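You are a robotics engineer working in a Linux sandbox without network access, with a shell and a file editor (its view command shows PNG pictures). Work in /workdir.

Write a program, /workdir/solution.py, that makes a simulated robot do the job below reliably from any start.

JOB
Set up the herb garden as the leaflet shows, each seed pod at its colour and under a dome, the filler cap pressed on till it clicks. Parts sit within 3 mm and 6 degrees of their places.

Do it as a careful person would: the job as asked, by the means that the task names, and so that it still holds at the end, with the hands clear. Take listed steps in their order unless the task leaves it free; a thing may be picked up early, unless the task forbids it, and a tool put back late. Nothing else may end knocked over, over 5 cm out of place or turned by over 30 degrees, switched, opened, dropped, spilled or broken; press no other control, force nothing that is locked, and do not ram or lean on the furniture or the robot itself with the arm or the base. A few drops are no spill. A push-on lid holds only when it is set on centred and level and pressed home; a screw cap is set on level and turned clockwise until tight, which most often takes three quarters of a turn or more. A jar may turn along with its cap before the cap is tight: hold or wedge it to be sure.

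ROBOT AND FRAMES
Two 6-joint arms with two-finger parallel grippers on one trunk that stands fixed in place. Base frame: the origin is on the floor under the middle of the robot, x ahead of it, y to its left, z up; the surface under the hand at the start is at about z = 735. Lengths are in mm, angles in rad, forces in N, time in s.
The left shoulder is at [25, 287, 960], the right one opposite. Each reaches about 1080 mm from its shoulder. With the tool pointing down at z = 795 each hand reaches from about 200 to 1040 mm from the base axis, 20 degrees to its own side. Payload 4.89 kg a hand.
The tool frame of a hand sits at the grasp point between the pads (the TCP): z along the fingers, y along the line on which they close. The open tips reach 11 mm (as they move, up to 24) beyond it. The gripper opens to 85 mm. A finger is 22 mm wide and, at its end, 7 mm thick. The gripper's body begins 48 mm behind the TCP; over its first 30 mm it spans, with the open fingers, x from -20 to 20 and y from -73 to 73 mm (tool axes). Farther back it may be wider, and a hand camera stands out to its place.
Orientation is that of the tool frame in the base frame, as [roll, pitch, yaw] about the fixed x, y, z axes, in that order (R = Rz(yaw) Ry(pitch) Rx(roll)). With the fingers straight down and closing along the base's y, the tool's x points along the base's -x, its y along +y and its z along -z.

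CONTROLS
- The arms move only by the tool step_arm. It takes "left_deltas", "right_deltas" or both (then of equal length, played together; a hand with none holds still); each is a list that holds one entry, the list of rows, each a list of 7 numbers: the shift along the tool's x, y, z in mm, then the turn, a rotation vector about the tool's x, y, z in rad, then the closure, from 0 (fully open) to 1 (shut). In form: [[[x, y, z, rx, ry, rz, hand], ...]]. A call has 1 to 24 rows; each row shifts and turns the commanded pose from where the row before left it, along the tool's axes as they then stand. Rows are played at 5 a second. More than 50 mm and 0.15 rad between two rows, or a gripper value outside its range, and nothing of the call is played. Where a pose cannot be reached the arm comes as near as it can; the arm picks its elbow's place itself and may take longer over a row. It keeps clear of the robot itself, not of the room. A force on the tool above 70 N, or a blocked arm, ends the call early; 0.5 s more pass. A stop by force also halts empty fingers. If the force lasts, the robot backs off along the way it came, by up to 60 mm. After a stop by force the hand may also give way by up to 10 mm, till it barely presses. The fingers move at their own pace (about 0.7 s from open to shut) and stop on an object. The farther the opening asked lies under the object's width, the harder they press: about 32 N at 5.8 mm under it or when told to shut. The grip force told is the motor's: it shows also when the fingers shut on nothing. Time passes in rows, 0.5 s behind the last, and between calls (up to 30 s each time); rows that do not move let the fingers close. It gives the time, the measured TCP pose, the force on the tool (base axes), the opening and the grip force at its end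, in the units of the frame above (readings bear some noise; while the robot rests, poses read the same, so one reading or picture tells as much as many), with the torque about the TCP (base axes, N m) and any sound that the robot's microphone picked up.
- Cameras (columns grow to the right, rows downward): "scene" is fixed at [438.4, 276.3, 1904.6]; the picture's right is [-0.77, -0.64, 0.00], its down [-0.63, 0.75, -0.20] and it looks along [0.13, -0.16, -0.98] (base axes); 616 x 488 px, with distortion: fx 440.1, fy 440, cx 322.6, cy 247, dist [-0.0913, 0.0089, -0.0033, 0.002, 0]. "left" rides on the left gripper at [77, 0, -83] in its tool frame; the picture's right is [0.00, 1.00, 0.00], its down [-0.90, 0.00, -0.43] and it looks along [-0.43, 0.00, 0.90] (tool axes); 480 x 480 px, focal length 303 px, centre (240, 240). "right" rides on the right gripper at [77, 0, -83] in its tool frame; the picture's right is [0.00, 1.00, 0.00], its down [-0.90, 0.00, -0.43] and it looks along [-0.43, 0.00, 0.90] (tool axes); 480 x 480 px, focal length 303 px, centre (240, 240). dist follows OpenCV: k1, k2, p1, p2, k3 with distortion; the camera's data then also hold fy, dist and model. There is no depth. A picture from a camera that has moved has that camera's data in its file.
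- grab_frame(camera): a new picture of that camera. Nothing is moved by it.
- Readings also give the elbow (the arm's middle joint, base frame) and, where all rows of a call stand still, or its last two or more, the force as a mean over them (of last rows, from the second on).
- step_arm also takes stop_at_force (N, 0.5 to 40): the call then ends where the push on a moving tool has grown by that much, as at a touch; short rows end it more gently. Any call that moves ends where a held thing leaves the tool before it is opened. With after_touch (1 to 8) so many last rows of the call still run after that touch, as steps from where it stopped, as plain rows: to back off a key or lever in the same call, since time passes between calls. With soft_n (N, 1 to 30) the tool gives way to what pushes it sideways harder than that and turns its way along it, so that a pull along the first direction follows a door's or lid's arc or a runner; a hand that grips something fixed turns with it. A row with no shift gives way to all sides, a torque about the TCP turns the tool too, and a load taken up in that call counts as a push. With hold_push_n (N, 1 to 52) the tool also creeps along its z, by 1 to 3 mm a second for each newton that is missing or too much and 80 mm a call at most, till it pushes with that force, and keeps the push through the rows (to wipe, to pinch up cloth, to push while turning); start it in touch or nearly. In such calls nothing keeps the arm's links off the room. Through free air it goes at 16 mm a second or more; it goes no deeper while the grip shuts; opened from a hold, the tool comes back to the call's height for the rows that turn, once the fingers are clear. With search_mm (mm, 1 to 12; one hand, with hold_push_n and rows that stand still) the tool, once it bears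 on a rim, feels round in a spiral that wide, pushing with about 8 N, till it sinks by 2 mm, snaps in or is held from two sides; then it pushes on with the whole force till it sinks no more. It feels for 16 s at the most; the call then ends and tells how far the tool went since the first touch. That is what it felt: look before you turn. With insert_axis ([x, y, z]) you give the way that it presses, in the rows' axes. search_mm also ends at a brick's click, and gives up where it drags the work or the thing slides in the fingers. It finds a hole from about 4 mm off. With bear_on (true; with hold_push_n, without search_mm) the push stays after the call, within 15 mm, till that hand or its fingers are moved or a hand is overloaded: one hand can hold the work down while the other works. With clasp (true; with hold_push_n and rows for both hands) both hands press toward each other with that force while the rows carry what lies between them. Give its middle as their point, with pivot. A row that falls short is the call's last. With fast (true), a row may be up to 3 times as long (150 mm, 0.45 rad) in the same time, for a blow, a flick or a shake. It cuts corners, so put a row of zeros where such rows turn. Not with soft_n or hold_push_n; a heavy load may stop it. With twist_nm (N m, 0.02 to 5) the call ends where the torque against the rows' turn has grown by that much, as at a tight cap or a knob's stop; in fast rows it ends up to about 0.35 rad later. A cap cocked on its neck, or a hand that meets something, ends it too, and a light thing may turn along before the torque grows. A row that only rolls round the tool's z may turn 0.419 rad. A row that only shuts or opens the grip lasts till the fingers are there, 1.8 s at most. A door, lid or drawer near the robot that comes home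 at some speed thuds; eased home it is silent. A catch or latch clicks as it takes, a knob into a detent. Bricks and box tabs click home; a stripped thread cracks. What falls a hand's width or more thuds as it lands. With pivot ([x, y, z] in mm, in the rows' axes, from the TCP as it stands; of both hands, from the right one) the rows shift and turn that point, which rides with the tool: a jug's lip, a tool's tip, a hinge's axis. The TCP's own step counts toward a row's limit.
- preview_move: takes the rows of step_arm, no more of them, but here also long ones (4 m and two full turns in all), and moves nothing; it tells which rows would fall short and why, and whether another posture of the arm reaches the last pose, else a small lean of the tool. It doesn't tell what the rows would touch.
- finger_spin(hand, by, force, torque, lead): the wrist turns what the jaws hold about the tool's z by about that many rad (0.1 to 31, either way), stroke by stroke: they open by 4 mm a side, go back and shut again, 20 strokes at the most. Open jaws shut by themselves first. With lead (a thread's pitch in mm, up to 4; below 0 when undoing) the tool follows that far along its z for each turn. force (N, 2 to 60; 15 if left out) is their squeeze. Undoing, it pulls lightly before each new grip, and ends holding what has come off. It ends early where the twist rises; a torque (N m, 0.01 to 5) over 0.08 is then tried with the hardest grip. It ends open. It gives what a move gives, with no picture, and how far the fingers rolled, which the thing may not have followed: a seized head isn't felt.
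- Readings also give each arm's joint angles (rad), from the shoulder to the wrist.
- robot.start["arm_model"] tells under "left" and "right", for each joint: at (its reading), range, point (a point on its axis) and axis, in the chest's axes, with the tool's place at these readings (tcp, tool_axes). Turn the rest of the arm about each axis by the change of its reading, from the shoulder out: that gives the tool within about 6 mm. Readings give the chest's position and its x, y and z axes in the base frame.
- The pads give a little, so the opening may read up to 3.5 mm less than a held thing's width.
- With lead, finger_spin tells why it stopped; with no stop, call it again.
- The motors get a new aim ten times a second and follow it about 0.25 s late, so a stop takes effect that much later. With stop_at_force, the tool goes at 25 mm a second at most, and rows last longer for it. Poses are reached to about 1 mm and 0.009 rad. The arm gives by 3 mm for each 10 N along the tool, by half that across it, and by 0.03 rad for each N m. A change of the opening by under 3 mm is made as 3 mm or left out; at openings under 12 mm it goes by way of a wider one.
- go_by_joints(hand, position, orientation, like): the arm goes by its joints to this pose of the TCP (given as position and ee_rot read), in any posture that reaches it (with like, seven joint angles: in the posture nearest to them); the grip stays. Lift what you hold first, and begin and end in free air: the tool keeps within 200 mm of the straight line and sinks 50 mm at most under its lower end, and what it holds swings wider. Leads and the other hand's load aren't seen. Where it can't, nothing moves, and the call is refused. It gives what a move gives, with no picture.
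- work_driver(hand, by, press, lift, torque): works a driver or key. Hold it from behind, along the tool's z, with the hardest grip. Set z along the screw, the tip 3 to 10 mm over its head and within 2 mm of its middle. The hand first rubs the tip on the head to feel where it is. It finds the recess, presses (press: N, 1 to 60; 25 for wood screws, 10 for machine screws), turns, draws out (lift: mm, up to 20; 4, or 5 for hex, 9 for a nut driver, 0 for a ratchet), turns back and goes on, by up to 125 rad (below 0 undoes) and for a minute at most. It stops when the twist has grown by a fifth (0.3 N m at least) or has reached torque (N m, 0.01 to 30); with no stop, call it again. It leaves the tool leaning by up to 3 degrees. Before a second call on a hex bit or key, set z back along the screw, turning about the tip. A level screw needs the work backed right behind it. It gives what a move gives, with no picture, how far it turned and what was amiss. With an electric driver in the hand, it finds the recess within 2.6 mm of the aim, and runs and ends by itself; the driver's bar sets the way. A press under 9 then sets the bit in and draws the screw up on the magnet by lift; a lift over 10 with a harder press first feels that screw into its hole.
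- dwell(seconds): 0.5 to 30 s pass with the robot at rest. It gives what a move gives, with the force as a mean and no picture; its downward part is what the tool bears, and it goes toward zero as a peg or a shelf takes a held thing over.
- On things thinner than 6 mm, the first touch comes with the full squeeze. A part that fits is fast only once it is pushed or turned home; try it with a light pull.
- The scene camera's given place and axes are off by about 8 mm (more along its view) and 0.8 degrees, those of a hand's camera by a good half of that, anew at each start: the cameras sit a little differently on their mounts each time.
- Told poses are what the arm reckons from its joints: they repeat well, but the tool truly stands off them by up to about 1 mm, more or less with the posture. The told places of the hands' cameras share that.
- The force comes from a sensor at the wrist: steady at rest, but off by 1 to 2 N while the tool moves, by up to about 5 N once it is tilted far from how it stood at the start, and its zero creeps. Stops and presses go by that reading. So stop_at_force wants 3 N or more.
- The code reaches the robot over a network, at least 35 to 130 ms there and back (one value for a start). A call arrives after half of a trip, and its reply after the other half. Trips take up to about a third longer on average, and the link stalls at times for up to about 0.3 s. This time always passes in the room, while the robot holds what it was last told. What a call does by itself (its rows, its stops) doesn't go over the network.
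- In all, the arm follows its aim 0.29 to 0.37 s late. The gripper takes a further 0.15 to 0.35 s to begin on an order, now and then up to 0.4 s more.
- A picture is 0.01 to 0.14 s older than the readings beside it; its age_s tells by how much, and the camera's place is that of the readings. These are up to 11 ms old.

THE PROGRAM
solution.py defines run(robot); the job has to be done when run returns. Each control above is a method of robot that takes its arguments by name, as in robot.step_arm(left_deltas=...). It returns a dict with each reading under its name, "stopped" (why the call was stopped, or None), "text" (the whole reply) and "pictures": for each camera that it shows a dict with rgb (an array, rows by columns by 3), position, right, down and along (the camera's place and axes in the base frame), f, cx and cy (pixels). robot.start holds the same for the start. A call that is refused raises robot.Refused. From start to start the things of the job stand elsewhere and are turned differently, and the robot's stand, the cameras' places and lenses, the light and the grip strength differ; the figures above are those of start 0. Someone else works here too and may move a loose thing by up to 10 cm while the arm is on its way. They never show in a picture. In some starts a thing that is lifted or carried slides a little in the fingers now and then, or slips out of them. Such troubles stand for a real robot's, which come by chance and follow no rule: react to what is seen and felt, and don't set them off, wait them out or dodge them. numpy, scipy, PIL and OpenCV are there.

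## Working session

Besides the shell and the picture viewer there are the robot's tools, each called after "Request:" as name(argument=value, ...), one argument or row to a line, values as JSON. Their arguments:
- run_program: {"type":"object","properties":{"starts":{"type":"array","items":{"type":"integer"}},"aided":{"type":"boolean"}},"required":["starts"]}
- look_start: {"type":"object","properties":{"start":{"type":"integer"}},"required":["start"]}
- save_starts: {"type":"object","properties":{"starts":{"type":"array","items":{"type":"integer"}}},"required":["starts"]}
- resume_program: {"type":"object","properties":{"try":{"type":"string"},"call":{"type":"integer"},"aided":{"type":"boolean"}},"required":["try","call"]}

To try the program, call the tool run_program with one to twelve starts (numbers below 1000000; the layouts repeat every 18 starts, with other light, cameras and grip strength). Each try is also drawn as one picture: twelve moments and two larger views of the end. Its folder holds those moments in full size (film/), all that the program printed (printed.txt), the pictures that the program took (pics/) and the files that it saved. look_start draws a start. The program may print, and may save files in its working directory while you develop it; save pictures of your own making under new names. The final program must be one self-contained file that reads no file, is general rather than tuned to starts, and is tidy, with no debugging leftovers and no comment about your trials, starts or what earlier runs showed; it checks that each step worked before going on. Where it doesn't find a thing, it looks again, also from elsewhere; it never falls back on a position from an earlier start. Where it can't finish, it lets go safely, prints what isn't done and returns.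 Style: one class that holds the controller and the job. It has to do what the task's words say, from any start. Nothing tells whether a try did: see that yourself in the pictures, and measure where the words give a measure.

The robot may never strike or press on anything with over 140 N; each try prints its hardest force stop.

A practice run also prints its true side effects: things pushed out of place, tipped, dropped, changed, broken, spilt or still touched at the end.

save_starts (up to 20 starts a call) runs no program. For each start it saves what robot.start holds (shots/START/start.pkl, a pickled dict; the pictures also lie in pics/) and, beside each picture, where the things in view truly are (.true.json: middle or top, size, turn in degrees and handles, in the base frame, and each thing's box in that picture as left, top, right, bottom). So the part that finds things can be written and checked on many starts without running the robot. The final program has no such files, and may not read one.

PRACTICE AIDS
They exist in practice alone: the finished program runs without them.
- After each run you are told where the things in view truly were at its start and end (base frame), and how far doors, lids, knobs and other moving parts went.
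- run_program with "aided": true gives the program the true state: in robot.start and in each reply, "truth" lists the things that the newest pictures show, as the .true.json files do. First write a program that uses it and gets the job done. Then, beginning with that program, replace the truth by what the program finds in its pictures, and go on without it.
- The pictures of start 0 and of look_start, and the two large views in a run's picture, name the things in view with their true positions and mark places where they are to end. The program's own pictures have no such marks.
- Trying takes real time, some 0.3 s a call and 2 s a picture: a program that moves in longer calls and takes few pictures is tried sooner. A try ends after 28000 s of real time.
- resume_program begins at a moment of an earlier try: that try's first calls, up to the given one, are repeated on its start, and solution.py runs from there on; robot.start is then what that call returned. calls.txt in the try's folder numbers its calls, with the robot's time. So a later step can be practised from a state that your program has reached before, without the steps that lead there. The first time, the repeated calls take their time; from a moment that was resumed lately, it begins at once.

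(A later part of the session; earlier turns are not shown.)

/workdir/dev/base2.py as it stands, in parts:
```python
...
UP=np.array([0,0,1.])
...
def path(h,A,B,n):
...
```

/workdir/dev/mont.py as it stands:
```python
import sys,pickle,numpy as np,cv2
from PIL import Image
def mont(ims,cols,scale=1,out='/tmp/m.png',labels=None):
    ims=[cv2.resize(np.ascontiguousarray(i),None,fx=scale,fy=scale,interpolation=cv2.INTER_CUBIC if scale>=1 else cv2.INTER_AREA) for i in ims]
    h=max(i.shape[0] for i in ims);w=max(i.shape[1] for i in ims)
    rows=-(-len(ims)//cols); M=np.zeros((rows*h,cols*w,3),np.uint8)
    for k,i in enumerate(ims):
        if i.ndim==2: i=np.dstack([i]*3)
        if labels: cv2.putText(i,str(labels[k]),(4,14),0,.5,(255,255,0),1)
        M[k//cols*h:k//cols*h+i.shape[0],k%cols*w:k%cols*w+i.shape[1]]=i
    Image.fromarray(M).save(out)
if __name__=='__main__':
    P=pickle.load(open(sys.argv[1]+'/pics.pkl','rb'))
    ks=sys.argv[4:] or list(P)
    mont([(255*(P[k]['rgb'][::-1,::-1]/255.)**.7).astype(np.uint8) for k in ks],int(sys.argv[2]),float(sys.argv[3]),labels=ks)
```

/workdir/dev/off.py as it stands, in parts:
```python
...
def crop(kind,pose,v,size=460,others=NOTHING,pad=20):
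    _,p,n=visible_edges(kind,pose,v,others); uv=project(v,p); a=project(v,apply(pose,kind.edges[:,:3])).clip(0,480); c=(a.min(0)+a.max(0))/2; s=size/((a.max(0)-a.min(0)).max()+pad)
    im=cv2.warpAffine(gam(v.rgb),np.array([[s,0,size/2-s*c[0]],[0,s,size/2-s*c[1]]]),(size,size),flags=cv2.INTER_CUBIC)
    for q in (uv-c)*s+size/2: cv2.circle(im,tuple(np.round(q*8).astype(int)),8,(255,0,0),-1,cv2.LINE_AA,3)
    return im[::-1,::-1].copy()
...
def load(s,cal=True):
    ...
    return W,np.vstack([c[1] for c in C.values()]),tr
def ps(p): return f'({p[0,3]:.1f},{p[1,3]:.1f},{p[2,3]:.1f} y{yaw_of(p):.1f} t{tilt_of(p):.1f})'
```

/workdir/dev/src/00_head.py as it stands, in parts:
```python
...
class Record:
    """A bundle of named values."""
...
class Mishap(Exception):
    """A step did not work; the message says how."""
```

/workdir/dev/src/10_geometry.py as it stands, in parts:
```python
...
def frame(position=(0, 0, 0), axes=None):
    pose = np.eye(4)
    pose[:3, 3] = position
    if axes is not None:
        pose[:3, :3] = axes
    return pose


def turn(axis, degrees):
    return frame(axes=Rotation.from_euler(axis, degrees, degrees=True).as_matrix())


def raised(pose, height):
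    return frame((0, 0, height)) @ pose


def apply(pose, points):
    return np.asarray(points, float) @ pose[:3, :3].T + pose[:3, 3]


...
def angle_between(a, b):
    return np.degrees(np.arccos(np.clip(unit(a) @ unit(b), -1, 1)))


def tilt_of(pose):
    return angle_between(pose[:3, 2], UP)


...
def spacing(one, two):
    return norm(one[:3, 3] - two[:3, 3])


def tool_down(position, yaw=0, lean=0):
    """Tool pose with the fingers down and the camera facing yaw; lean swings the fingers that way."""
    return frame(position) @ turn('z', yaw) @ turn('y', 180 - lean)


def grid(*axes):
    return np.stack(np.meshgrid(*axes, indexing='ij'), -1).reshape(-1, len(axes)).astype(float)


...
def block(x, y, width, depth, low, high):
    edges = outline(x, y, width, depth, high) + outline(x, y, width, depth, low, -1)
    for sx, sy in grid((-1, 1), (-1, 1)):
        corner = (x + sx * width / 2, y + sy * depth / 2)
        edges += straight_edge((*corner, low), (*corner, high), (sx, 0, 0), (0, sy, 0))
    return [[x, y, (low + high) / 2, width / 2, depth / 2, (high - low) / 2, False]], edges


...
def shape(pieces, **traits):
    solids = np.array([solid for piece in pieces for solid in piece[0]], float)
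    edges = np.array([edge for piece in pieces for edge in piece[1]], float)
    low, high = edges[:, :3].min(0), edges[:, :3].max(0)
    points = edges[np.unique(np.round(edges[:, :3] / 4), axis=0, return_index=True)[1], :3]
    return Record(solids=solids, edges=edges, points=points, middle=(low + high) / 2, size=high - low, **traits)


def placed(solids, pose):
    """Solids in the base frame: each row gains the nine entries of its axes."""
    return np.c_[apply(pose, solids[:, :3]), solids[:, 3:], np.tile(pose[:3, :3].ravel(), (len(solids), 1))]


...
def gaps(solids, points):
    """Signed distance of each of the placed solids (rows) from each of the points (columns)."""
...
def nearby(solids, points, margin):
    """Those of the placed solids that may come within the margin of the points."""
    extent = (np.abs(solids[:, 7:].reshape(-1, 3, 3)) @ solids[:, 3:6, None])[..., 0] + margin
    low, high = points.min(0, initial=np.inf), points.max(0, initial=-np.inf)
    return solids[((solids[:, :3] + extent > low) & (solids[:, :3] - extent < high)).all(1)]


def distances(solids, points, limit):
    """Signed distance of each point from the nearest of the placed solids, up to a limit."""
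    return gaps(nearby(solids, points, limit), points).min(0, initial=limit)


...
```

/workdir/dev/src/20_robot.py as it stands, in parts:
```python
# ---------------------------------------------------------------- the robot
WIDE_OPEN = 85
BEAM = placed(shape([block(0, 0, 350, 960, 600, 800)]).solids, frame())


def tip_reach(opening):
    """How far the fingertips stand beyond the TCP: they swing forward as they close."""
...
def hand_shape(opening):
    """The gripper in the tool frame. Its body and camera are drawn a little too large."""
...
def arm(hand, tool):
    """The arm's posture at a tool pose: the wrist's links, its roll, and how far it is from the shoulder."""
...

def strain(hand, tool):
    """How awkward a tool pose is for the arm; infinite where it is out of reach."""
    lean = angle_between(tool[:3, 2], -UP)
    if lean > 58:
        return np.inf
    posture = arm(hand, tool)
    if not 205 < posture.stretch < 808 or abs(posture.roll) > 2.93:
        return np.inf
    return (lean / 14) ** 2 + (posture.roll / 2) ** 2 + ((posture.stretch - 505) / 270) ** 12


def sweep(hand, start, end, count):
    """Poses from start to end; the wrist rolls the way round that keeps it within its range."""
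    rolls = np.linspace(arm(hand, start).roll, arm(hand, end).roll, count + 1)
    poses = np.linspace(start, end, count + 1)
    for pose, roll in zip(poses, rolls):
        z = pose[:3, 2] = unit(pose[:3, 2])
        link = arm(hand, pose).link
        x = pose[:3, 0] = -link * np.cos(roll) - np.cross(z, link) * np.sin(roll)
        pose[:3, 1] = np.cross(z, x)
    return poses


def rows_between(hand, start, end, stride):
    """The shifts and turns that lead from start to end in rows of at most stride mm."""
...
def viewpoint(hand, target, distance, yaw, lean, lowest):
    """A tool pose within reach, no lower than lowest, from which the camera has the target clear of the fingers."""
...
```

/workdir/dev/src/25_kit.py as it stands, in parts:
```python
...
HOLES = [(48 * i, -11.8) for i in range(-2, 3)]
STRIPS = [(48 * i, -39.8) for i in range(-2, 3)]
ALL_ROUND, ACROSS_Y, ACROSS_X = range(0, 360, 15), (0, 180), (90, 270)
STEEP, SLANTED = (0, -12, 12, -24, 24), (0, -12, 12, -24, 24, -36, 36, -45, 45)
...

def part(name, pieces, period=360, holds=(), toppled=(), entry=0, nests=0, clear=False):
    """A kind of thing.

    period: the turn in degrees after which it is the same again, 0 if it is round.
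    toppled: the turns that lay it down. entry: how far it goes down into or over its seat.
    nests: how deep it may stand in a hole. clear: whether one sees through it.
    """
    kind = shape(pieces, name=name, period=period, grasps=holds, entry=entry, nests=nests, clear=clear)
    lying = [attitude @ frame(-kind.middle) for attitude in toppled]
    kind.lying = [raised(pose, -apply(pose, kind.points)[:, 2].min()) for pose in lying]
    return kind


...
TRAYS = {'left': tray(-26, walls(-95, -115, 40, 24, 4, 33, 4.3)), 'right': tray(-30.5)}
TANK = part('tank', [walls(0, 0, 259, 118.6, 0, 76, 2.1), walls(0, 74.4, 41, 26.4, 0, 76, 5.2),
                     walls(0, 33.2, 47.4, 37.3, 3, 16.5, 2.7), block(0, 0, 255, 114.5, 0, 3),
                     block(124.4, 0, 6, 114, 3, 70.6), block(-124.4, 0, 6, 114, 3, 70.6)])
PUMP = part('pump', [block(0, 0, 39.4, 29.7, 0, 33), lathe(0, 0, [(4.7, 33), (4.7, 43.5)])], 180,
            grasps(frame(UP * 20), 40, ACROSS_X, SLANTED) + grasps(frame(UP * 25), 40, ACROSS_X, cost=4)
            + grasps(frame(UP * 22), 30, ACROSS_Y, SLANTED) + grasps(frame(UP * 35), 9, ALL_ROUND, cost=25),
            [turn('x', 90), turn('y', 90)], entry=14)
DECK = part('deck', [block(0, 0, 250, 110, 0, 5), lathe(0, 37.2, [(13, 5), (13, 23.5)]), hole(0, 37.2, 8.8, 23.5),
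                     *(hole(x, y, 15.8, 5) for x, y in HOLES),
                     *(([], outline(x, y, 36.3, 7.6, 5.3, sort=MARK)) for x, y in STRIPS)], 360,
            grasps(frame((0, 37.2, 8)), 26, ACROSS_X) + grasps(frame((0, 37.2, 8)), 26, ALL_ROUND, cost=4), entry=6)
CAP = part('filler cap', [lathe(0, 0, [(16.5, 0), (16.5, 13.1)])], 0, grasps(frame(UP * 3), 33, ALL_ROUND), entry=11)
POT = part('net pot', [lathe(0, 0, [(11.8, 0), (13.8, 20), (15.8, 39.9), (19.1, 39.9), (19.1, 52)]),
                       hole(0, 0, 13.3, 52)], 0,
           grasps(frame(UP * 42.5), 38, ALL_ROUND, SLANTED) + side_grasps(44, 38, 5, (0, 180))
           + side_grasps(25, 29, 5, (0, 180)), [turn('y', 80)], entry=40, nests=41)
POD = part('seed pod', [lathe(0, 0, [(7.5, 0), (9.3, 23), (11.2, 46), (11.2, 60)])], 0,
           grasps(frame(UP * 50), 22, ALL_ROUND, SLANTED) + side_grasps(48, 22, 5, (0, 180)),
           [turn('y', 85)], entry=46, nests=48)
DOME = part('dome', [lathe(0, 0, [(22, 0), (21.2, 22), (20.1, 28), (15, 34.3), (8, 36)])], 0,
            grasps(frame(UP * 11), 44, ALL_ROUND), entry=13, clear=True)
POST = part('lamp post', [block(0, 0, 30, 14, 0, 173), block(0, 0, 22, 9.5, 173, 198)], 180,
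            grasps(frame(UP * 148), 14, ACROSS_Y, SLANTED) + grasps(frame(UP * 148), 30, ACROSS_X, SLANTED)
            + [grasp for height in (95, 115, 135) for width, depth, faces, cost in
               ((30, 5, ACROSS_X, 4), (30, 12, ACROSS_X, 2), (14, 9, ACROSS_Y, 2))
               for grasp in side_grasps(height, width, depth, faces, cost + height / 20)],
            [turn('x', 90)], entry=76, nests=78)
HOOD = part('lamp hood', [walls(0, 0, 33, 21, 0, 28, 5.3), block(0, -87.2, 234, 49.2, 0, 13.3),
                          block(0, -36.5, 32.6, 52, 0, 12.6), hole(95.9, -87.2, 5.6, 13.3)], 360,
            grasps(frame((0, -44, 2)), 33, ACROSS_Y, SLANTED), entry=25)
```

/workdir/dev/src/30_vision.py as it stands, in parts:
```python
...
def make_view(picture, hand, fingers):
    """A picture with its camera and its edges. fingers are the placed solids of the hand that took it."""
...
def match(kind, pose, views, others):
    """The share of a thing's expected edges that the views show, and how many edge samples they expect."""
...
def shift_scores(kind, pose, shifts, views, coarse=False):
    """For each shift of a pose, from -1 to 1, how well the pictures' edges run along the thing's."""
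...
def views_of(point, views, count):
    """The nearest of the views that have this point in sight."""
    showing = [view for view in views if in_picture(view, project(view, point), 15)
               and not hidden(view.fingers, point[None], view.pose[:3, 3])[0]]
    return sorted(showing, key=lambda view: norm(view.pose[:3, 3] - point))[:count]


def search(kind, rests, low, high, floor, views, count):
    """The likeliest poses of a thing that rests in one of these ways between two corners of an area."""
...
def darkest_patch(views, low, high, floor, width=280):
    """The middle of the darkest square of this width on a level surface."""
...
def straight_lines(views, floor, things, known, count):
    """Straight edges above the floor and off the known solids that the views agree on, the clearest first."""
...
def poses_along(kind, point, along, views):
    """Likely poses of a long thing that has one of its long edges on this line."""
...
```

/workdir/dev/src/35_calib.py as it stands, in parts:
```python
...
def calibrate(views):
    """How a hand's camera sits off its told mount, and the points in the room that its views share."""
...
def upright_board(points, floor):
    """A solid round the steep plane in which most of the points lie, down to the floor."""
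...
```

```bash
cd /workdir/dev && cat >> src/20_robot.py <<'EOF'
def crowding(hand, tool, opening, room):
    """How closely the hand comes to the solids and the edge points of a room; infinite where it would touch."""
    body = hand_shape(opening)
    points = apply(tool, body.points)
    close = room.points[((room.points > points.min(0) - 12) & (room.points < points.max(0) + 12)).all(1)]
    points = points[points[:, 2] < close[:, 2].max(initial=points[:, 2].min()) + 12]
    clearances = np.r_[gaps(nearby(room.solids, points, 12), points).min(1),
                       distances(placed(body.solids, tool), close, 12).min(initial=12),
                       distances(room.solids, arm(hand, tool).joints, 82).min() - 70,
                       distances(room.furniture, apply(tool, body.points[::9]), 32).min() - 20]
    return np.inf if clearances.min() < 0.8 else np.maximum(30 / clearances ** 2 - 0.2, 0).sum()


EOF
cat > src/40_move.py <<'EOF'
class Gardener:
    """Drives the robot, keeps track of the parts and puts them together."""

    def __init__(self, robot):
        self.robot, self.reading = robot, robot.start
        self.aim = {hand: self.measured(hand) for hand in HANDS}
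        self.opening = dict.fromkeys(HANDS, WIDE_OPEN)
        self.mount = dict.fromkeys(HANDS, frame())
        self.table, self.leaflet = 735.0, NOTHING
        self.trays = {hand: Record(kind=TRAYS[hand], pose=None) for hand in HANDS}
        self.tank = Record(kind=TANK, pose=None)
        self.things = [self.tank, *self.trays.values()]
        self.steps = []

    # ------------------------------------------------------------ moving

    def measured(self, hand):
        axes = Rotation.from_euler('xyz', self.reading[hand + '_ee_rot']).as_matrix()
        return frame(self.reading[hand + '_position'], axes)

    def width(self, hand):
        return self.reading[hand + '_grip_width']

    def force(self, hand):
        return np.array(self.reading[hand + '_contact_force'])

    def play(self, hand, rows, **options):
        """Plays rows of shifts and turns; tells whether they ran to their end."""
        rows = [[*row, 1 - self.opening[hand] / WIDE_OPEN] for row in rows]
        for first in range(0, len(rows), 24):
            self.reading = self.robot.step_arm(**{hand + '_deltas': [rows[first:first + 24]]}, **options)
            if self.reading['stopped']:
                log('   stop:', self.reading['stopped'][:70], self.force(hand))  #D
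                return False
        return True

    def move(self, hand, *poses, stride=45, **options):
        """Moves through the poses and comes to rest; tells whether the hand got there."""
        legs = zip((self.aim[hand], *poses), poses)
        rows = [row for start, end in legs for row in rows_between(hand, start, end, stride)]
        arrived = self.play(hand, rows + [STILL] * 2, **options) and spacing(self.measured(hand), poses[-1]) < 6
        if not arrived and not self.reading['stopped']: log('   SHORT', ps(poses[-1]), ps(self.measured(hand)), self.reading['text'][-200:])  #D
        self.aim[hand] = poses[-1] if arrived else self.measured(hand)
        return arrived

    def set_fingers(self, hand, opening):
        self.opening[hand] = float(np.clip(opening, 0, WIDE_OPEN))
        self.play(hand, [STILL] * 4)

    def travel(self, hand, goal, held=None):
        """Goes to a pose in free air, over whatever is in the way but no higher."""
        start, solids = self.aim[hand], self.room(held).solids
        points = hand_shape(round(self.width(hand))).points[::3]
        if held:
            points = np.vstack([points, apply(held.in_hand, held.kind.points[::2])])

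        def clearance(tool):
            return min(distances(solids, apply(tool, points), 18).min(),
                       distances(solids, arm(hand, tool).joints, 88).min() - 70)

        needed = min(clearance(start), clearance(goal)) - 1
        for level in np.arange(min(start[2, 3], goal[2, 3], self.table + 400), self.table + 480, 20):
            out, back = (raised(pose, max(level - pose[2, 3], 0)) for pose in (start, goal))
            count = 2 * len(rows_between(hand, out, back, 35))
            if all(clearance(tool) > needed for tool in sweep(hand, out, back, count)):
                break
        if not self.move(hand, out, back, goal, stride=32 if held else 45):
            raise Mishap(f'the {hand} hand was stopped on its way')

    def stand_aside(self, hand):
        """Lifts a hand away to its own side."""
        rest = tool_down((430, 560 * HANDS[hand], self.table + 440))
        if spacing(self.aim[hand], rest) > 10:
            self.travel(hand, rest)

    def take_turn(self, hand):
        """Clears the table for one hand."""
        self.stand_aside('right' if hand == 'left' else 'left')

EOF
cat > src/50_see.py <<'EOF'
    # ------------------------------------------------------------ seeing

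    def located(self, *without):
        return [thing for thing in self.things if thing.pose is not None and thing not in without]

    def loose(self, kind=None):
        """The parts that are not yet in their places."""
        seated = [step.part for step in self.steps]
        return [thing for thing in self.things if thing.kind.grasps and thing not in seated and kind in (None, thing.kind)]

    def opaque(self, *without):
        return np.vstack([self.leaflet, *(placed(thing.kind.solids, thing.pose)
                                          for thing in self.located(*without) if not thing.kind.clear)])

    def floor_under(self, point):
        on_tray = any((np.abs(apply(inv(tray.pose), point)[:2]) < tray.kind.size[:2] / 2).all()
                      for tray in self.trays.values() if tray.pose is not None)
        return self.table + TRAY_FLOOR * on_tray

    def snap(self, hand):
        picture = self.robot.grab_frame(camera=hand)['pictures'][hand]
        view = make_view(picture, hand, placed(hand_shape(round(self.width(hand))).fingers, self.aim[hand]))
        view.pose = view.told @ self.mount[hand]
        keep_view(self, view, picture)  #D
        return view

    def look_at(self, hand, target, angles, distance=350):
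        """Pictures of a spot from each (yaw, lean), taken from above anything that may stand there."""
        self.take_turn(hand)
        self.opening[hand], views = WIDE_OPEN, []
        for yaw, lean in angles:
            self.travel(hand, viewpoint(hand, target, distance, yaw * HANDS[hand], lean, self.table + 255))
            views.append(self.snap(hand))
        return views

    def clashes(self, kind, pose, *without):
        """Whether a thing in this pose would be inside the table or another thing."""
        def exposed(kind, pose):
            return apply(pose, kind.points[kind.points[:, 2] >= kind.nests * (tilt_of(pose) < 15)])

        def inside(solids, points):
            return (distances(solids, points, 0) < -2.5).sum() > 1

        return apply(pose, kind.points)[:, 2].min() < self.table - 6 or any(
            inside(placed(kind.solids, pose), exposed(other.kind, other.pose))
            or inside(placed(other.kind.solids, other.pose), exposed(kind, pose))
            or (other.kind is kind and norm(apply(pose, kind.middle) - apply(other.pose, kind.middle)) < 15)
            for other in self.located(*without))

    def judge(self, kind, poses, views):
        """The poses refined, without those that the views do not bear out, the best first."""
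        ranked, others = [], self.opaque()
        for pose in poses:
            near = views_of(apply(pose, kind.middle), views, 5)
            upright = tilt_of(pose) < 0.01
            pose = fit(kind, pose, near, others, UPRIGHT if upright else ANY_WAY)
            above = pose[2, 3] - self.floor_under(pose[:3, 3])
            if upright and kind.grasps and abs(above) < 6:
                pose = fit(kind, raised(pose, -above), near, others, SLIDING, (2, 1.5))
            score = (match(kind, pose, near, others)[0] + shift_scores(kind, pose, np.zeros((1, 3)), near)[0]) / 2
            if len(near) > 1 and score > kind.proof:
                ranked.append((score, pose))
        ranked.sort(key=lambda entry: -entry[0])
        log('   judge', kind.name, ' '.join(f'{a:.2f}' for a, p in ranked if not self.clashes(kind, p)))  #D
        return [pose for _, pose in ranked]

    def candidates(self, kind, centre, radius, views):
        """Batches of likely poses for things of a kind: standing, then lying, then on top of the deck."""
        low, high = np.array(centre[:2]) - radius, np.array(centre[:2]) + radius
        floor, count = self.table + TRAY_FLOOR / 2, 3 if kind.size[0] > 200 else 20
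        yield search(kind, [frame()], low, high, floor, views, count)
        if kind is POST:
            near = views_of(np.array([*centre[:2], floor]), views, 7)
            yield [pose for point, along in straight_lines(near, self.table, self.located(), self.opaque(), 10)
                   for pose in poses_along(kind, point, along, views_of(point, views, 5))]
        elif kind.lying:
            yield search(kind, kind.lying, low, high, floor, views, count)

    def find(self, kind, centre, radius, views):
        """Looks in the views for the missing things of a kind; tells whether none is missing any more."""
        missing = [thing for thing in self.things if thing.kind is kind and thing.pose is None]
        for poses in self.candidates(kind, centre, radius, views) if missing else ():
            for pose in self.judge(kind, poses, views):
                if missing and not self.clashes(kind, pose):
                    thing = missing.pop()
                    thing.pose = pose
                    log('   found', kind.name, ps(pose))  #D
                    if kind is POD:
                        thing.hue = hue(apply(pose, POD_TOP), views, self.opaque())
            if not missing:
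                break
        return not missing

    def survey(self):
        """Pictures both trays and the tank, calibrates the cameras on them, and finds what they show."""
        views, centres, points = [], {}, []
        for hand, side in HANDS.items():
            self.move(hand, raised(self.aim[hand], self.table + 415 - self.aim[hand][2, 3]))
        for hand, side in HANDS.items():
            self.take_turn(hand)
            for x in (740, 420):
                self.travel(hand, tool_down((x, 250 * side, self.table + 415)))
                views.append(self.snap(hand))
            centres[hand] = darkest_patch(views[-2:], (330, 320 * side - 230), (950, 320 * side + 230), self.table)
            views += self.look_at(hand, centres[hand] + 15 * UP, ALL_SIDES, 370)
        self.digest(views, centres)

    def digest(self, views, centres):
        points = []
        for hand in HANDS:
            own = [view for view in views if view.hand == hand]
            self.mount[hand], seen = calibrate(own)
            points.append(seen)
            for view in own:
                view.pose = view.told @ self.mount[hand]
            self.find(TRAYS[hand], centres[hand], 70, views)
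        points = np.vstack(points)
        above = points[:, 2] - self.table
        self.leaflet = upright_board(points[(above > 85) & (above < 330) & (norm(points[:, :2], axis=1) < 1350)], self.table)
        self.find(TANK, sum(centres.values()) / 2, 150, views)
        for kind, hand in STOCK:
            tray = self.trays[hand].pose
            self.find(kind, apply(tray, (0, 91, 0)) if kind.size[0] > 200 else tray[:3, 3], 70 if kind.size[0] > 200 else 240, views)

EOF
cat > src/60_plan.py <<'EOF'
    # ------------------------------------------------------------ planning

    def room(self, *without, also=()):
        """Everything that a hand has to keep clear of, as solids and as points on edges."""
        furniture = np.vstack([BEAM, self.leaflet])
        solids, points = [furniture, placed(TABLE_TOP, frame(UP * self.table))], [np.zeros((0, 3))]
        for thing in (*self.located(*without), *also):
            wobbly = thing in self.loose(POST) and tilt_of(thing.pose) < 20
            solids.append(placed(thing.kind.solids + np.array([0, 0, 0, 3, 3, 3, 0]) * wobbly, thing.pose))
            points.append(apply(thing.pose, thing.kind.points))
        return Record(solids=np.vstack(solids), points=np.vstack(points), furniture=furniture)

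    def seat(self, step):
        """Where the part of a step belongs."""
        base = step.base
        return (self.tank.pose if base is None else base.part.pose if base.part else self.seat(base)) @ step.offset

    def covered(self, thing, *without):
        """Whether lifting a thing would lift another one."""
        def runs_into(one, two, way):
            points = apply(one.pose, one.kind.points)
            return any(distances(placed(two.kind.solids, two.pose), points + way * lift, 0).min() < -1.5
                       for lift in range(4, 80, 4))

        return any(runs_into(thing, other, UP) or runs_into(other, thing, -UP)
                   for other in self.located(thing, *without) if other in self.loose())

    def plan(self, thing, start, goal, *without):
        """The roomiest way to carry a thing from start to goal in one grasp; its cost is infinite if there is none."""
        kind, best, known = thing.kind, Record(cost=np.inf), {}
        if start is thing.pose and self.covered(thing, *without):
            return best
        rooms = [self.room(thing, *without, also=[Record(kind=kind, pose=pose)]) for pose in (start, goal)]
        tops = [apply(pose, kind.points)[:, 2].max() for pose in (start, goal)]

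        def stop(hand, tool, width, end):
            """Cost, opening and hovering height for the hand at one end of the way."""
            key = (hand, width, end, np.round(tool + 1e-4, 2).astype(np.float32).tobytes())
            if key not in known:
                cost, opening, hover = strain(hand, tool), None, max(tops[end] - tool[2, 3] + 55, 60)
                if cost < np.inf:
                    crowd, opening = min((crowding(hand, tool, width + slack, rooms[end]), width + slack)
                                         for slack in (5, 9, 16))
                    free = crowd < np.inf and all(crowding(hand, raised(tool, lift), opening, rooms[end]) < np.inf
                                                  for lift in np.arange(14, hover, 22))
                    cost += crowd if free else np.inf
                known[key] = Record(cost=cost, opening=opening, hover=hover)
            return known[key]

        goals = [goal @ turn('z', yaw) for yaw in range(0, 360, kind.period or 15)]
        nearer = min(HANDS, key=lambda hand: spacing(self.trays[hand].pose, start))
        options = [(grasp.cost + 25 * (hand != nearer), hand, grasp) for hand in HANDS for grasp in kind.grasps]
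        bounds = [cost + strain(hand, start @ grasp.pose) + leaning(goal @ grasp.pose) for cost, hand, grasp in options]
        for index in np.argsort(bounds):
            cost, hand, grasp = options[index]
            if bounds[index] + 3 >= best.cost:
                break
            pick = stop(hand, start @ grasp.pose, grasp.width, 0)
            for end in goals if cost + pick.cost < best.cost else ():
                place = stop(hand, end @ grasp.pose, grasp.width, 1)
                if cost + pick.cost + place.cost < best.cost:
                    best = Record(cost=cost + pick.cost + place.cost, thing=thing, hand=hand, grasp=grasp,
                                  pick=pick, place=place, goal=end, step=None)
        return best

    def free_spots(self, thing):
        """For each way in which a thing can rest, the best place on the table to put it down for a while."""
        kind, room = thing.kind, self.room(thing)
        behind = self.leaflet[:, :2] + np.outer((-1, 1), self.leaflet[:, 3] * self.leaflet[:, [7, 10]]).reshape(-1, 2)
        hull = ConvexHull(np.vstack([room.points[::5, :2], behind]))
        spots = grid(np.arange(330, 900, 20), np.arange(-600, 600, 20), [self.table])
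        solids = room.solids[room.solids[:, 2] > self.table]
        for rest in kind.lying + [frame()] * (kind is not POST):
            for yaw in range(0, 360 if tilt_of(rest) > 1 else kind.period or 1, 45):
                pose = turn('z', yaw) @ rest
                corners = apply(pose, kind.middle + kind.size * grid((-0.5, 0.5), (-0.5, 0.5), (-0.5, -0.2, 0.2, 0.5)))
                points = (spots[:, None] + corners).reshape(-1, 3)
                on_table = (points[:, :2] @ hull.equations[:, :2].T + hull.equations[:, 2]).max(1) < 0
                space = (distances(solids, points, 70) * on_table).reshape(len(spots), -1).min(1)
                best = np.argmax(space - 0.05 * norm(spots - thing.pose[:3, 3], axis=1))
                if space[best] > 12:
                    yield frame(spots[best]) @ pose

    def plan_parking(self, thing, *without):
        """The best move of a thing to a free spot, with the cost of its move from there to its seat added."""
        seat = self.seat(next(step for step in self.steps if step.kind is thing.kind and not step.part))
        best = Record(cost=np.inf)
        for spot in self.free_spots(thing):
            move = self.plan(thing, thing.pose, spot, *without)
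            if move.cost + EXTRA_MOVE < best.cost:
                move.cost += EXTRA_MOVE + self.plan(thing, spot, seat, *without).cost
                best = min(best, move, key=cost_of)
        return best

    def next_move(self, step):
        """A move that does the step, or else one that prepares it: to get a better grasp or to make room."""
        seat, best = self.seat(step), Record(cost=np.inf)
        parts = sorted(self.parts_for(step), key=lambda thing: tilt_of(thing.pose))
        for thing in parts:
            if best.cost > ROOMY / 2:
                best = min(best, self.plan(thing, thing.pose, seat), key=cost_of)
        best.step = step
        for thing in parts if best.cost > ROOMY else ():
            best = min(best, self.plan_parking(thing), key=cost_of)
            for other in self.located(thing):
                if other in self.loose() and distances(placed(other.kind.solids, other.pose),
                                                       apply(thing.pose, thing.kind.points), 80).min() < 80:
                    eased = self.plan(thing, thing.pose, seat, other).cost
                    if eased + EXTRA_MOVE < best.cost:
                        move = self.plan_parking(other)
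                        move.cost += eased - ROOMY / 2
                        best = min(best, move, key=cost_of)
        return best

EOF
python - <<'EOF'
s=open('src/20_robot.py').read()
a=s.index('def strain'); b=s.index('def sweep')
s=s[:a]+'''def leaning(tool):
    lean = angle_between(tool[:3, 2], -UP)
    return (lean / 14) ** 2 if lean < 58 else np.inf


def strain(hand, tool):
    """How awkward a tool pose is for the arm; infinite where it is out of reach."""
    posture = arm(hand, tool)
    if not 205 < posture.stretch < 808 or abs(posture.roll) > 2.93:
        return np.inf
    return leaning(tool) + (posture.roll / 2) ** 2 + ((posture.stretch - 505) / 270) ** 12


'''+s[b:]
s=s.replace("WIDE_OPEN = 85\n","WIDE_OPEN = 85\nSTILL = [0.0] * 6\nALL_SIDES = ((0, 15), (90, 10), (0, -12), (0, -33), (-90, 10))\nTABLE_TOP = shape([block(0, 0, 4000, 4000, -100, 0)]).solids\n")
s+='''ROOMY, EXTRA_MOVE = 60, 15


def cost_of(move):
    return move.cost


'''
open('src/20_robot.py','w').write(s)
s=open('src/25_kit.py').read()
s=s.replace("nests=0, clear=False):","nests=0, clear=False, proof=0.4):").replace("nests=nests, clear=clear)","nests=nests, clear=clear, proof=proof)")
s=s.replace("turn('y', 90)], entry=14)","turn('y', 90)], entry=14, proof=0.28)").replace("entry=6)","entry=6, proof=0.38)").replace("clear=True)","clear=True, proof=0.36)")
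s=s.replace("ALL_ROUND, ACROSS_Y, ACROSS_X =","TRAY_FLOOR = 4\nPOD_TOP = np.array([(radius * c, radius * s, z) for radius, z in ((8.5, 60), (11.3, 53)) for c, s in CIRCLE])\nALL_ROUND, ACROSS_Y, ACROSS_X =")
s=s.rstrip()+'''
STOCK = ((DECK, 'left'), (HOOD, 'right'), (POT, 'left'), (POD, 'right'), (CAP, 'left'), (DOME, 'right'),
         (POST, 'left'), (PUMP, 'left'))


def leaflet_steps():
    """The steps in the leaflet's order: a kind of part, the step that it sits on, and where on that."""
    def step(kind, base, *offset):
        return Record(kind=kind, base=base, offset=frame(offset), part=None)

    deck, post = step(DECK, None, 0, 0, 70.6), step(POST, None, 0, 74.4, 3)
    pots = [step(POT, deck, *HOLES[index], -35) for index in (2, 1, 3, 0, 4)]
    return [step(PUMP, None, 0, 33.2, 3), deck, step(CAP, deck, 0, 37.2, 13), *pots,
            *(step(POD, pot, 0, 0, 4) for pot in pots), *(step(DOME, pot, 0, 0, 40) for pot in pots),
            post, step(HOOD, post, 0, 0, 173)]


'''
open('src/25_kit.py','w').write(s)
s=open('off.py').read()
s=s.replace("def ps(p)","VERB=[0]\ndef log(*a):\n    if VERB[0]: print(*a)\ndef keep_view(*a): pass\ndef ps(p)")
open('off.py','w').write(s)
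EOF
cat > t6.py <<'EOF'
from off import *
import off
KN={**TRAYS,**{k.name:k for k in(TANK,PUMP,DECK,CAP,POT,POD,DOME,POST,HOOD)}}
def world(s):
    st=pickle.load(open(f'../shots/{s}/start.pkl','rb')); G=Gardener(Record(start=st)); G.steps=leaflet_steps(); G.things+=[Record(kind=x.kind,pose=None) for x in G.steps]
    f=f'/tmp/w{s}.pkl'
    if not os.path.exists(f):
        W,pts,tr=load(s,False); L=[]; off.log=lambda *a: L.append(' '.join(a[1:])) if 'judge' in a[0] else 0
        t=time.time()
        G.digest(list(W.values()),{h:darkest_patch([W[f'o{h[0]}0'],W[f'o{h[0]}1']],(330,sg*320-230),(950,sg*320+230),735) for h,sg in HANDS.items()})
        print(s,f'{time.time()-t:.0f}s','; '.join(l[:50] for l in L),flush=True)
        pickle.dump(([t.pose for t in G.things],G.leaflet),open(f,'wb'))
    P,G.leaflet=pickle.load(open(f,'rb'))
    for t,p in zip(G.things,P): t.pose=p
    return G
if __name__=='__main__':
  for s in map(int,sys.argv[1:]):
    G=world(s); print('   missing',[t.kind.name for t in G.things if t.pose is None],[ps(inv(G.trays['left'].pose)@t.pose) for t in G.things if t.kind in(POST,PUMP) and t.pose is not None])
EOF
rm -f /tmp/w*.pkl; python t6.py 0 1 2 3 4 5 6 > /tmp/a & python t6.py 7 8 9 10 11 12 > /tmp/b; wait; cat /tmp/a /tmp/b
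```

```text
Traceback (most recent call last):
Traceback (most recent call last):
  File "/workdir/dev/t6.py", line 1, in <module>
    from off import *
  File "/workdir/dev/off.py", line 3, in <module>
    for f in sorted(glob.glob('/workdir/dev/src/*.py')): exec(compile(open(f).read(),f,'exec'))
                                                              ~~~~~~~^^^^^^^^^^^^^^^^^^^^^^^^^
  File "/workdir/dev/src/50_see.py", line 3
    def located(self, *without):
IndentationError: unexpected indent
  File "/workdir/dev/t6.py", line 1, in <module>
    from off import *
  File "/workdir/dev/off.py", line 3, in <module>
    for f in sorted(glob.glob('/workdir/dev/src/*.py')): exec(compile(open(f).read(),f,'exec'))
                                                              ~~~~~~~^^^^^^^^^^^^^^^^^^^^^^^^^
  File "/workdir/dev/src/50_see.py", line 3
    def located(self, *without):
IndentationError: unexpected indent
```

```bash
cd /workdir/dev && sed -i "s|^for f in sorted(glob.glob('/workdir/dev/src/\*.py')).*|_s=''.join(open(f).read() for f in sorted(glob.glob('/workdir/dev/src/*.py'))); open('/tmp/all.py','w').write(_s); exec(compile(_s,'/tmp/all.py','exec'))|" off.py
rm -f /tmp/w*.pkl; python t6.py 0 1 2 3 4 5 6 > /tmp/a & python t6.py 7 8 9 10 11 12 > /tmp/b; wait; cat /tmp/a /tmp/b
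```

```text
Traceback (most recent call last):
  File "/workdir/dev/t6.py", line 18, in <module>
    G=world(s); print('   missing',[t.kind.name for t in G.things if t.pose is None],[ps(inv(G.trays['left'].pose)@t.pose) for t in G.things if t.kind in(POST,PUMP) and t.pose is not None])
  File "/workdir/dev/t6.py", line 8, in world
    W,pts,tr=load(s,False); L=[]; off.log=lambda *a: L.append(' '.join(a[1:])) if 'judge' in a[0] else 0
             ~~~~^^^^^^^^^
  File "/workdir/dev/off.py", line 23, in load
    W={k:make_view(c,c['hand'],placed(finger_solids(85)+[0,0,0,1.5,1.5,1.5,0],c['tcp'])) for k,c in P.items() if k!='scene' and k[0]!='g'}
                                      ^^^^^^^^^^^^^
NameError: name 'finger_solids' is not defined
Traceback (most recent call last):
  File "/workdir/dev/t6.py", line 18, in <module>
    G=world(s); print('   missing',[t.kind.name for t in G.things if t.pose is None],[ps(inv(G.trays['left'].pose)@t.pose) for t in G.things if t.kind in(POST,PUMP) and t.pose is not None])
  File "/workdir/dev/t6.py", line 8, in world
    W,pts,tr=load(s,False); L=[]; off.log=lambda *a: L.append(' '.join(a[1:])) if 'judge' in a[0] else 0
             ~~~~^^^^^^^^^
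  File "/workdir/dev/off.py", line 23, in load
    W={k:make_view(c,c['hand'],placed(finger_solids(85)+[0,0,0,1.5,1.5,1.5,0],c['tcp'])) for k,c in P.items() if k!='scene' and k[0]!='g'}
                                      ^^^^^^^^^^^^^
NameError: name 'finger_solids' is not defined
```

```bash
cd /workdir/dev && sed -i "s|finger_solids(85)+\[0,0,0,1.5,1.5,1.5,0\]|hand_shape(85).fingers|" off.py
rm -f /tmp/w*.pkl; python t6.py 0 1 2 3 4 5 6 > /tmp/a & python t6.py 7 8 9 10 11 12 > /tmp/b; wait; cat /tmp/a /tmp/b
```

```text
0 28s tray 0.67; tray 0.76 0.43; tank 0.64; deck 0.53; lamp hood 0.74; net pot 0.83 0.82 0.81 0.80 0.78; seed pod 0.64 0.58 0.58 0.56 0.50; filler cap 0.76; dome 0.65 0.63 0.61 0.60 0.60; lamp post ; lamp post 0.57 0.55 0.55 0.47 0.41 0.41; pump 0.36
   missing [] ['(-74.7,-65.5,4.4 y-163.7 t0.0)', '(-134.2,-86.3,19.6 y82.6 t94.6)']
1 27s tray 0.66; tray 0.79 0.44; tank 0.62; deck 0.59 0.40 0.39; lamp hood 0.77; net pot 0.84 0.83 0.82 0.78 0.73 0.41; seed pod 0.68 0.64 0.60 0.58 0.58; filler cap 0.76; dome 0.57 0.57 0.56 0.54 0.47; lamp post 0.56; pump 0.37
   missing [] ['(-46.8,-121.5,4.2 y-94.7 t0.0)', '(0.9,-116.1,4.2 y157.7 t0.0)']
2 25s tray 0.59; tray 0.79 0.54; tank 0.64; deck 0.63 0.40; lamp hood 0.75; net pot 0.85 0.85 0.84 0.84 0.67; seed pod 0.69 0.66 0.63 0.62 0.60; filler cap 0.78; dome 0.57 0.55 0.54 0.52 0.48; lamp post 0.55; pump 0.45
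   missing [] ['(-5.9,-97.7,3.7 y-104.7 t0.0)', '(-72.0,-73.4,3.7 y163.5 t0.0)']
3 36s tray 0.60; tray 0.76 0.50; tank 0.61; deck 0.58; lamp hood 0.76; net pot 0.82 0.81 0.81 0.70 0.41; net pot 0.66; seed pod 0.67 0.65 0.63 0.62 0.59; filler cap 0.77; dome 0.54 0.50 0.48 0.47 0.45; lamp post 0.54; pump 0.32
   missing [] ['(-23.2,-139.4,3.4 y-156.9 t0.0)', '(-35.8,-79.2,3.4 y178.2 t0.0)']
4 40s tray 0.65; tray 0.77 0.51; tank 0.57; deck 0.52; lamp hood 0.76; net pot 0.84 0.82 0.82 0.80; net pot 0.64; seed pod 0.66 0.62 0.62 0.60 0.55; filler cap 0.79; dome 0.55 0.52 0.50 0.50 0.46; lamp post ; lamp post 0.64 0.64 0.63 0.63 0.63 0.63 0.51 0.51 ; pump 0.40
   missing [] ['(-12.3,-135.6,4.0 y95.9 t0.0)', '(-37.8,-111.3,31.6 y174.0 t89.6)']
5 28s tray 0.65; tray 0.79 0.55; tank 0.63; deck 0.51; lamp hood 0.75; net pot 0.84 0.84 0.83 0.83 0.79; seed pod 0.69 0.61 0.60 0.58 0.57; filler cap 0.84; dome 0.53 0.51 0.49 0.46 0.43; lamp post ; lamp post 0.59 0.58 0.58 0.58 0.58 0.58 0.58 0.50 ; pump 0.36 0.30
   missing [] ['(-54.7,-85.7,3.2 y-107.7 t0.0)', '(-29.2,-181.8,16.3 y-112.9 t89.5)']
6 25s tray 0.57; tray 0.76 0.50; tank 0.63; deck 0.49; lamp hood 0.75; net pot 0.84 0.82 0.81 0.80 0.79; seed pod 0.64 0.61 0.60 0.54 0.53; filler cap 0.80; dome 0.46 0.43 0.43 0.43 0.40; lamp post 0.51; pump 0.42
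   missing [] ['(25.2,-137.7,3.1 y-177.5 t0.0)', '(-95.5,-91.2,3.1 y171.8 t0.0)']
7 29s tray 0.49; tray 0.75 0.41; tank 0.66; deck 0.50; lamp hood 0.77; net pot 0.81 0.81 0.81 0.80 0.77 0.40; seed pod 0.67 0.61 0.59 0.58 0.56; filler cap 0.78 0.41; dome 0.55 0.55 0.54 0.54 0.53; lamp post ; lamp post 0.65 0.65 0.65 0.65 0.65 0.65 0.65 0.65 ; pump 0.37
   missing [] ['(0.5,-116.3,3.3 y-179.4 t0.0)', '(-57.9,-135.7,42.7 y-152.8 t93.9)']
8 24s tray 0.69; tray 0.73 0.49 0.40; tank 0.62; deck 0.62 0.40; lamp hood 0.77; net pot 0.86 0.83 0.83 0.80 0.78 0.42; seed pod 0.67 0.59 0.54 0.54 0.54; filler cap 0.85 0.51; dome 0.46 0.45 0.43 0.41 0.38; lamp post 0.60; pump 0.48
   missing [] ['(-21.9,-132.6,3.5 y-121.6 t0.0)', '(-150.9,-58.5,-0.5 y-88.8 t0.0)']
9 27s tray 0.67; tray 0.75 0.41; tank 0.63; deck 0.61 0.40; lamp hood 0.76; net pot 0.83 0.82 0.81 0.81 0.78 0.40; seed pod 0.79 0.68 0.67 0.64 0.62; filler cap 0.82 0.52; dome 0.59 0.58 0.55 0.55 0.54; lamp post ; lamp post 0.64 0.64 0.64 0.64 0.64 0.64 0.46 0.46 ; pump 0.44
   missing [] ['(13.2,-81.9,3.4 y176.3 t0.0)', '(-103.9,-93.6,32.8 y-138.9 t96.0)']
10 25s tray 0.68; tray 0.72 0.49 0.40; tank 0.57; deck 0.61 0.39; lamp hood 0.76; net pot 0.84 0.82 0.81 0.81 0.79; seed pod 0.60 0.59 0.59 0.55 0.53; filler cap 0.77 0.51 0.50; dome 0.55 0.55 0.52 0.49 0.48; lamp post 0.69; pump 0.40
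   missing [] ['(-36.8,-122.5,3.5 y-168.5 t0.0)', '(-129.0,-129.8,3.5 y98.1 t0.0)']
11 28s tray 0.69; tray 0.78 0.61; tank 0.62; deck 0.58; lamp hood 0.75; net pot 0.85 0.83 0.83 0.82 0.82 0.40; seed pod 0.68 0.64 0.60 0.57 0.56; filler cap 0.77; dome 0.54 0.52 0.51 0.49 0.43; lamp post ; lamp post 0.57 0.57 0.57 0.56 0.49 0.49 0.48 0.48 ; pump 0.41
   missing [] ['(-29.5,-120.4,4.1 y-169.0 t0.0)', '(-87.9,-75.2,22.9 y88.7 t95.9)']
12 29s tray 0.65; tray 0.75 0.43 0.41; tank 0.64; deck 0.41; lamp hood 0.77; net pot 0.81 0.80 0.78 0.68 0.55 0.41; seed pod 0.66 0.61 0.60 0.54 0.52; filler cap 0.77; dome 0.51 0.51 0.50 0.49 0.46; lamp post ; lamp post 0.61 0.61 0.61 0.61 0.61 0.61 0.61 0.61 ; pump 0.36
   missing [] ['(20.0,-93.1,2.8 y-177.7 t0.0)', '(-26.6,-32.2,69.0 y-175.2 t106.5)']
```

```bash
cd /workdir/dev && python - <<'EOF'
s=open('src/25_kit.py').read()
s=s.replace("ALL_ROUND), entry=11)","ALL_ROUND),\n           entry=11, proof=0.56)").replace("entry=40, nests=41)","entry=40, nests=41, proof=0.48)").replace("entry=25)","entry=25, proof=0.5)").replace("entry=76, nests=78)","entry=76, nests=78, proof=0.44)")
open('src/25_kit.py','w').write(s)
EOF
cat > t7.py <<'EOF'
from t6 import *
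Gardener.parts_for=lambda self,step:self.loose(step.kind)[:1] if step.kind is POD else self.loose(step.kind)
for s in map(int,sys.argv[1:]):
    G=world(s); out=f'== {s} '; t=time.time()
    for st in G.steps:
        for k in range(4):
            m=G.next_move(st)
            if m.cost==np.inf: out+=f'\n  !! {st.kind.name} FAIL\n'; th=G.parts_for(st)[0]; th.pose=G.seat(st); st.part=th; break
            a,b=(angle_between((p@m.grasp.pose)[:3,2],-UP) for p in (m.thing.pose,m.goal))
            if m.thing.kind in (POT,POD,DOME) and m.step and a<13: out+=f'{m.cost:.0f} '
            else: out+=f'[{m.thing.kind.name[-4:]}{"" if m.step else " PARK"+ps(m.goal)} {m.hand[0]} c{m.cost:.0f} ({m.pick.cost:.0f},{m.place.cost:.0f}) w{m.grasp.width} l{a:.0f}/{b:.0f}] '
            m.thing.pose=m.goal
            if m.step: st.part=m.thing; break
    print(out,f'{time.time()-t:.0f}s',flush=True)
EOF
timeout 550 python t7.py 0 1 2 3 4 5 6 > /tmp/a 2>&1 & timeout 550 python t7.py 7 8 9 10 11 12 > /tmp/b 2>&1; wait; cat /tmp/a /tmp/b
```

```text
== 0 [pump l c8 (5,2) w40 l12/12] [deck l c5 (2,3) w26 l0/0] [ cap l c11 (8,4) w33 l24/24] 3 3 3 3 3 7 6 6 6 6 5 3 1 2 1 [post l c34 (14,12) w30 l50/45] 
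  !! lamp hood FAIL
 8s
== 1 [pump l c9 (5,4) w40 l24/24] [deck l c4 (2,2) w26 l0/0] [ cap l c5 (3,1) w33 l12/12] 3 3 3 4 3 7 6 6 6 6 6 2 2 1 2 [post l c2 (1,1) w30 l0/0] 
  !! lamp hood FAIL
 8s
== 2 [pump l c3 (2,1) w40 l12/12] [deck l c4 (2,2) w26 l0/0] [ cap l c2 (2,1) w33 l0/0] 5 4 4 [ pot l c11 (5,6) w38 l24/24] 3 7 6 6 7 6 6 4 1 4 2 [post l c2 (1,2) w30 l0/0] 
  !! lamp hood FAIL
 8s
== 3 [pump r c28 (2,1) w40 l12/12] [deck l c4 (2,2) w26 l0/0] [ cap l c5 (4,1) w33 l12/12] 9 3 5 3 [ pot PARK(590.0,34.4,746.9 y90.0 t80.0) l c68 (20,12) w29 l54/46] [ pot l c21 (11,9) w38 l44/36] 7 6 6 6 6 11 4 2 4 3 [post l c2 (1,1) w30 l0/0] 
  !! lamp hood FAIL
 20s
== 4 [pump l c48 (12,11) w9 l0/0] 
  !! deck FAIL
[ cap l c2 (2,1) w33 l0/0] 3 3 3 4 
  !! net pot FAIL
7 6 6 6 6 6 1 2 1 2 [post l c22 (11,11) w30 l45/45] 
  !! lamp hood FAIL
 15s
== 5 [pump l c19 (11,3) w40 l24/24] [deck l c5 (3,3) w26 l0/0] [ cap l c4 (3,1) w33 l0/0] 3 4 4 3 4 7 6 6 7 6 6 3 2 4 2 [post l c22 (11,11) w30 l45/45] 
  !! lamp hood FAIL
 7s
== 6 [pump l c6 (3,3) w40 l0/0] [deck l c4 (2,2) w26 l0/0] [ cap l c3 (2,1) w33 l0/0] 4 4 4 3 5 7 6 6 6 6 6 1 1 1 1 [post l c2 (1,1) w30 l0/0] 
  !! lamp hood FAIL
 8s
== 7 [pump l c6 (3,2) w40 l12/12] [deck l c4 (2,2) w26 l0/0] [ cap l c7 (5,1) w33 l12/12] 3 7 3 3 3 7 6 6 6 6 6 3 2 [dome r c7 (4,3) w44 l24/24] 4 [post l c24 (13,11) w30 l49/45] 
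  !! lamp hood FAIL
 7s
== 8 [pump l c12 (5,7) w40 l24/24] [deck l c4 (2,2) w26 l0/0] [ cap l c7 (6,1) w33 l12/12] 3 6 7 4 4 7 6 6 6 6 10 3 2 1 3 [post l c2 (1,1) w30 l0/0] 
  !! lamp hood FAIL
 8s
== 9 [pump l c3 (0,3) w40 l0/0] [deck l c4 (2,2) w26 l0/0] [ cap l c5 (4,1) w33 l12/12] 3 3 3 3 3 7 6 6 6 6 5 1 1 1 2 
  !! lamp post FAIL

  !! lamp hood FAIL
 9s
== 10 [pump l c24 (15,5) w40 l24/24] [deck l c4 (2,2) w26 l0/0] [ cap l c28 (25,4) w33 l24/24] 3 6 5 5 6 7 6 6 6 6 [dome r c17 (12,5) w44 l24/24] [dome r c10 (6,4) w44 l24/24] 4 [dome r c8 (5,4) w44 l24/24] [dome r c7 (4,4) w44 l24/24] [post l c6 (3,2) w14 l12/12] 
  !! lamp hood FAIL
 7s
== 11 [pump l c9 (7,1) w40 l12/12] [deck l c4 (2,2) w26 l0/0] [ cap l c8 (7,1) w33 l12/12] 4 3 4 4 5 7 6 6 6 6 7 2 2 3 2 [post l c35 (15,11) w30 l51/45] 
  !! lamp hood FAIL
 7s
== 12 [pump l c3 (0,3) w40 l0/0] [post PARK(550.0,139.0,742.0 y0.0 t90.0) l c35 (1,4) w30 l5/12] [deck l c4 (2,2) w26 l0/0] [ cap l c5 (5,1) w33 l0/0] 3 3 3 3 3 7 6 6 6 6 6 2 2 2 1 [post l c33 (14,11) w30 l45/45] 
  !! lamp hood FAIL
 11s
```

```bash
cd /workdir/dev && sed -i 's/grasps(frame((0, -44, 2)), 33, ACROSS_Y, SLANTED)/grasps(frame((0, -44, 2)), 33, ACROSS_X, SLANTED)/' src/25_kit.py && cat > t8.py <<'EOF'
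from t6 import *
ims=[]
for s in (4,9):
    G=world(s); W,_,_=load(s); p=G.loose(POST)[0]; print(p.pose)
    for k in ('sl1','sl2','sl3','sl4'): ims.append(crop(POST,p.pose,W[k],460,G.opaque(p),50))
mont(ims,4)
EOF
python t8.py
```

```text
[[  0.07  -0.01   1.   486.29]
 [  1.    -0.    -0.07 398.67]
 [  0.     1.     0.01 766.65]
 [  0.     0.     0.     1.  ]]
[[ -0.57  -0.37   0.73 490.87]
 [  0.52   0.52   0.68 452.03]
 [ -0.63   0.77  -0.1  768.42]
 [  0.     0.     0.     1.  ]]
```

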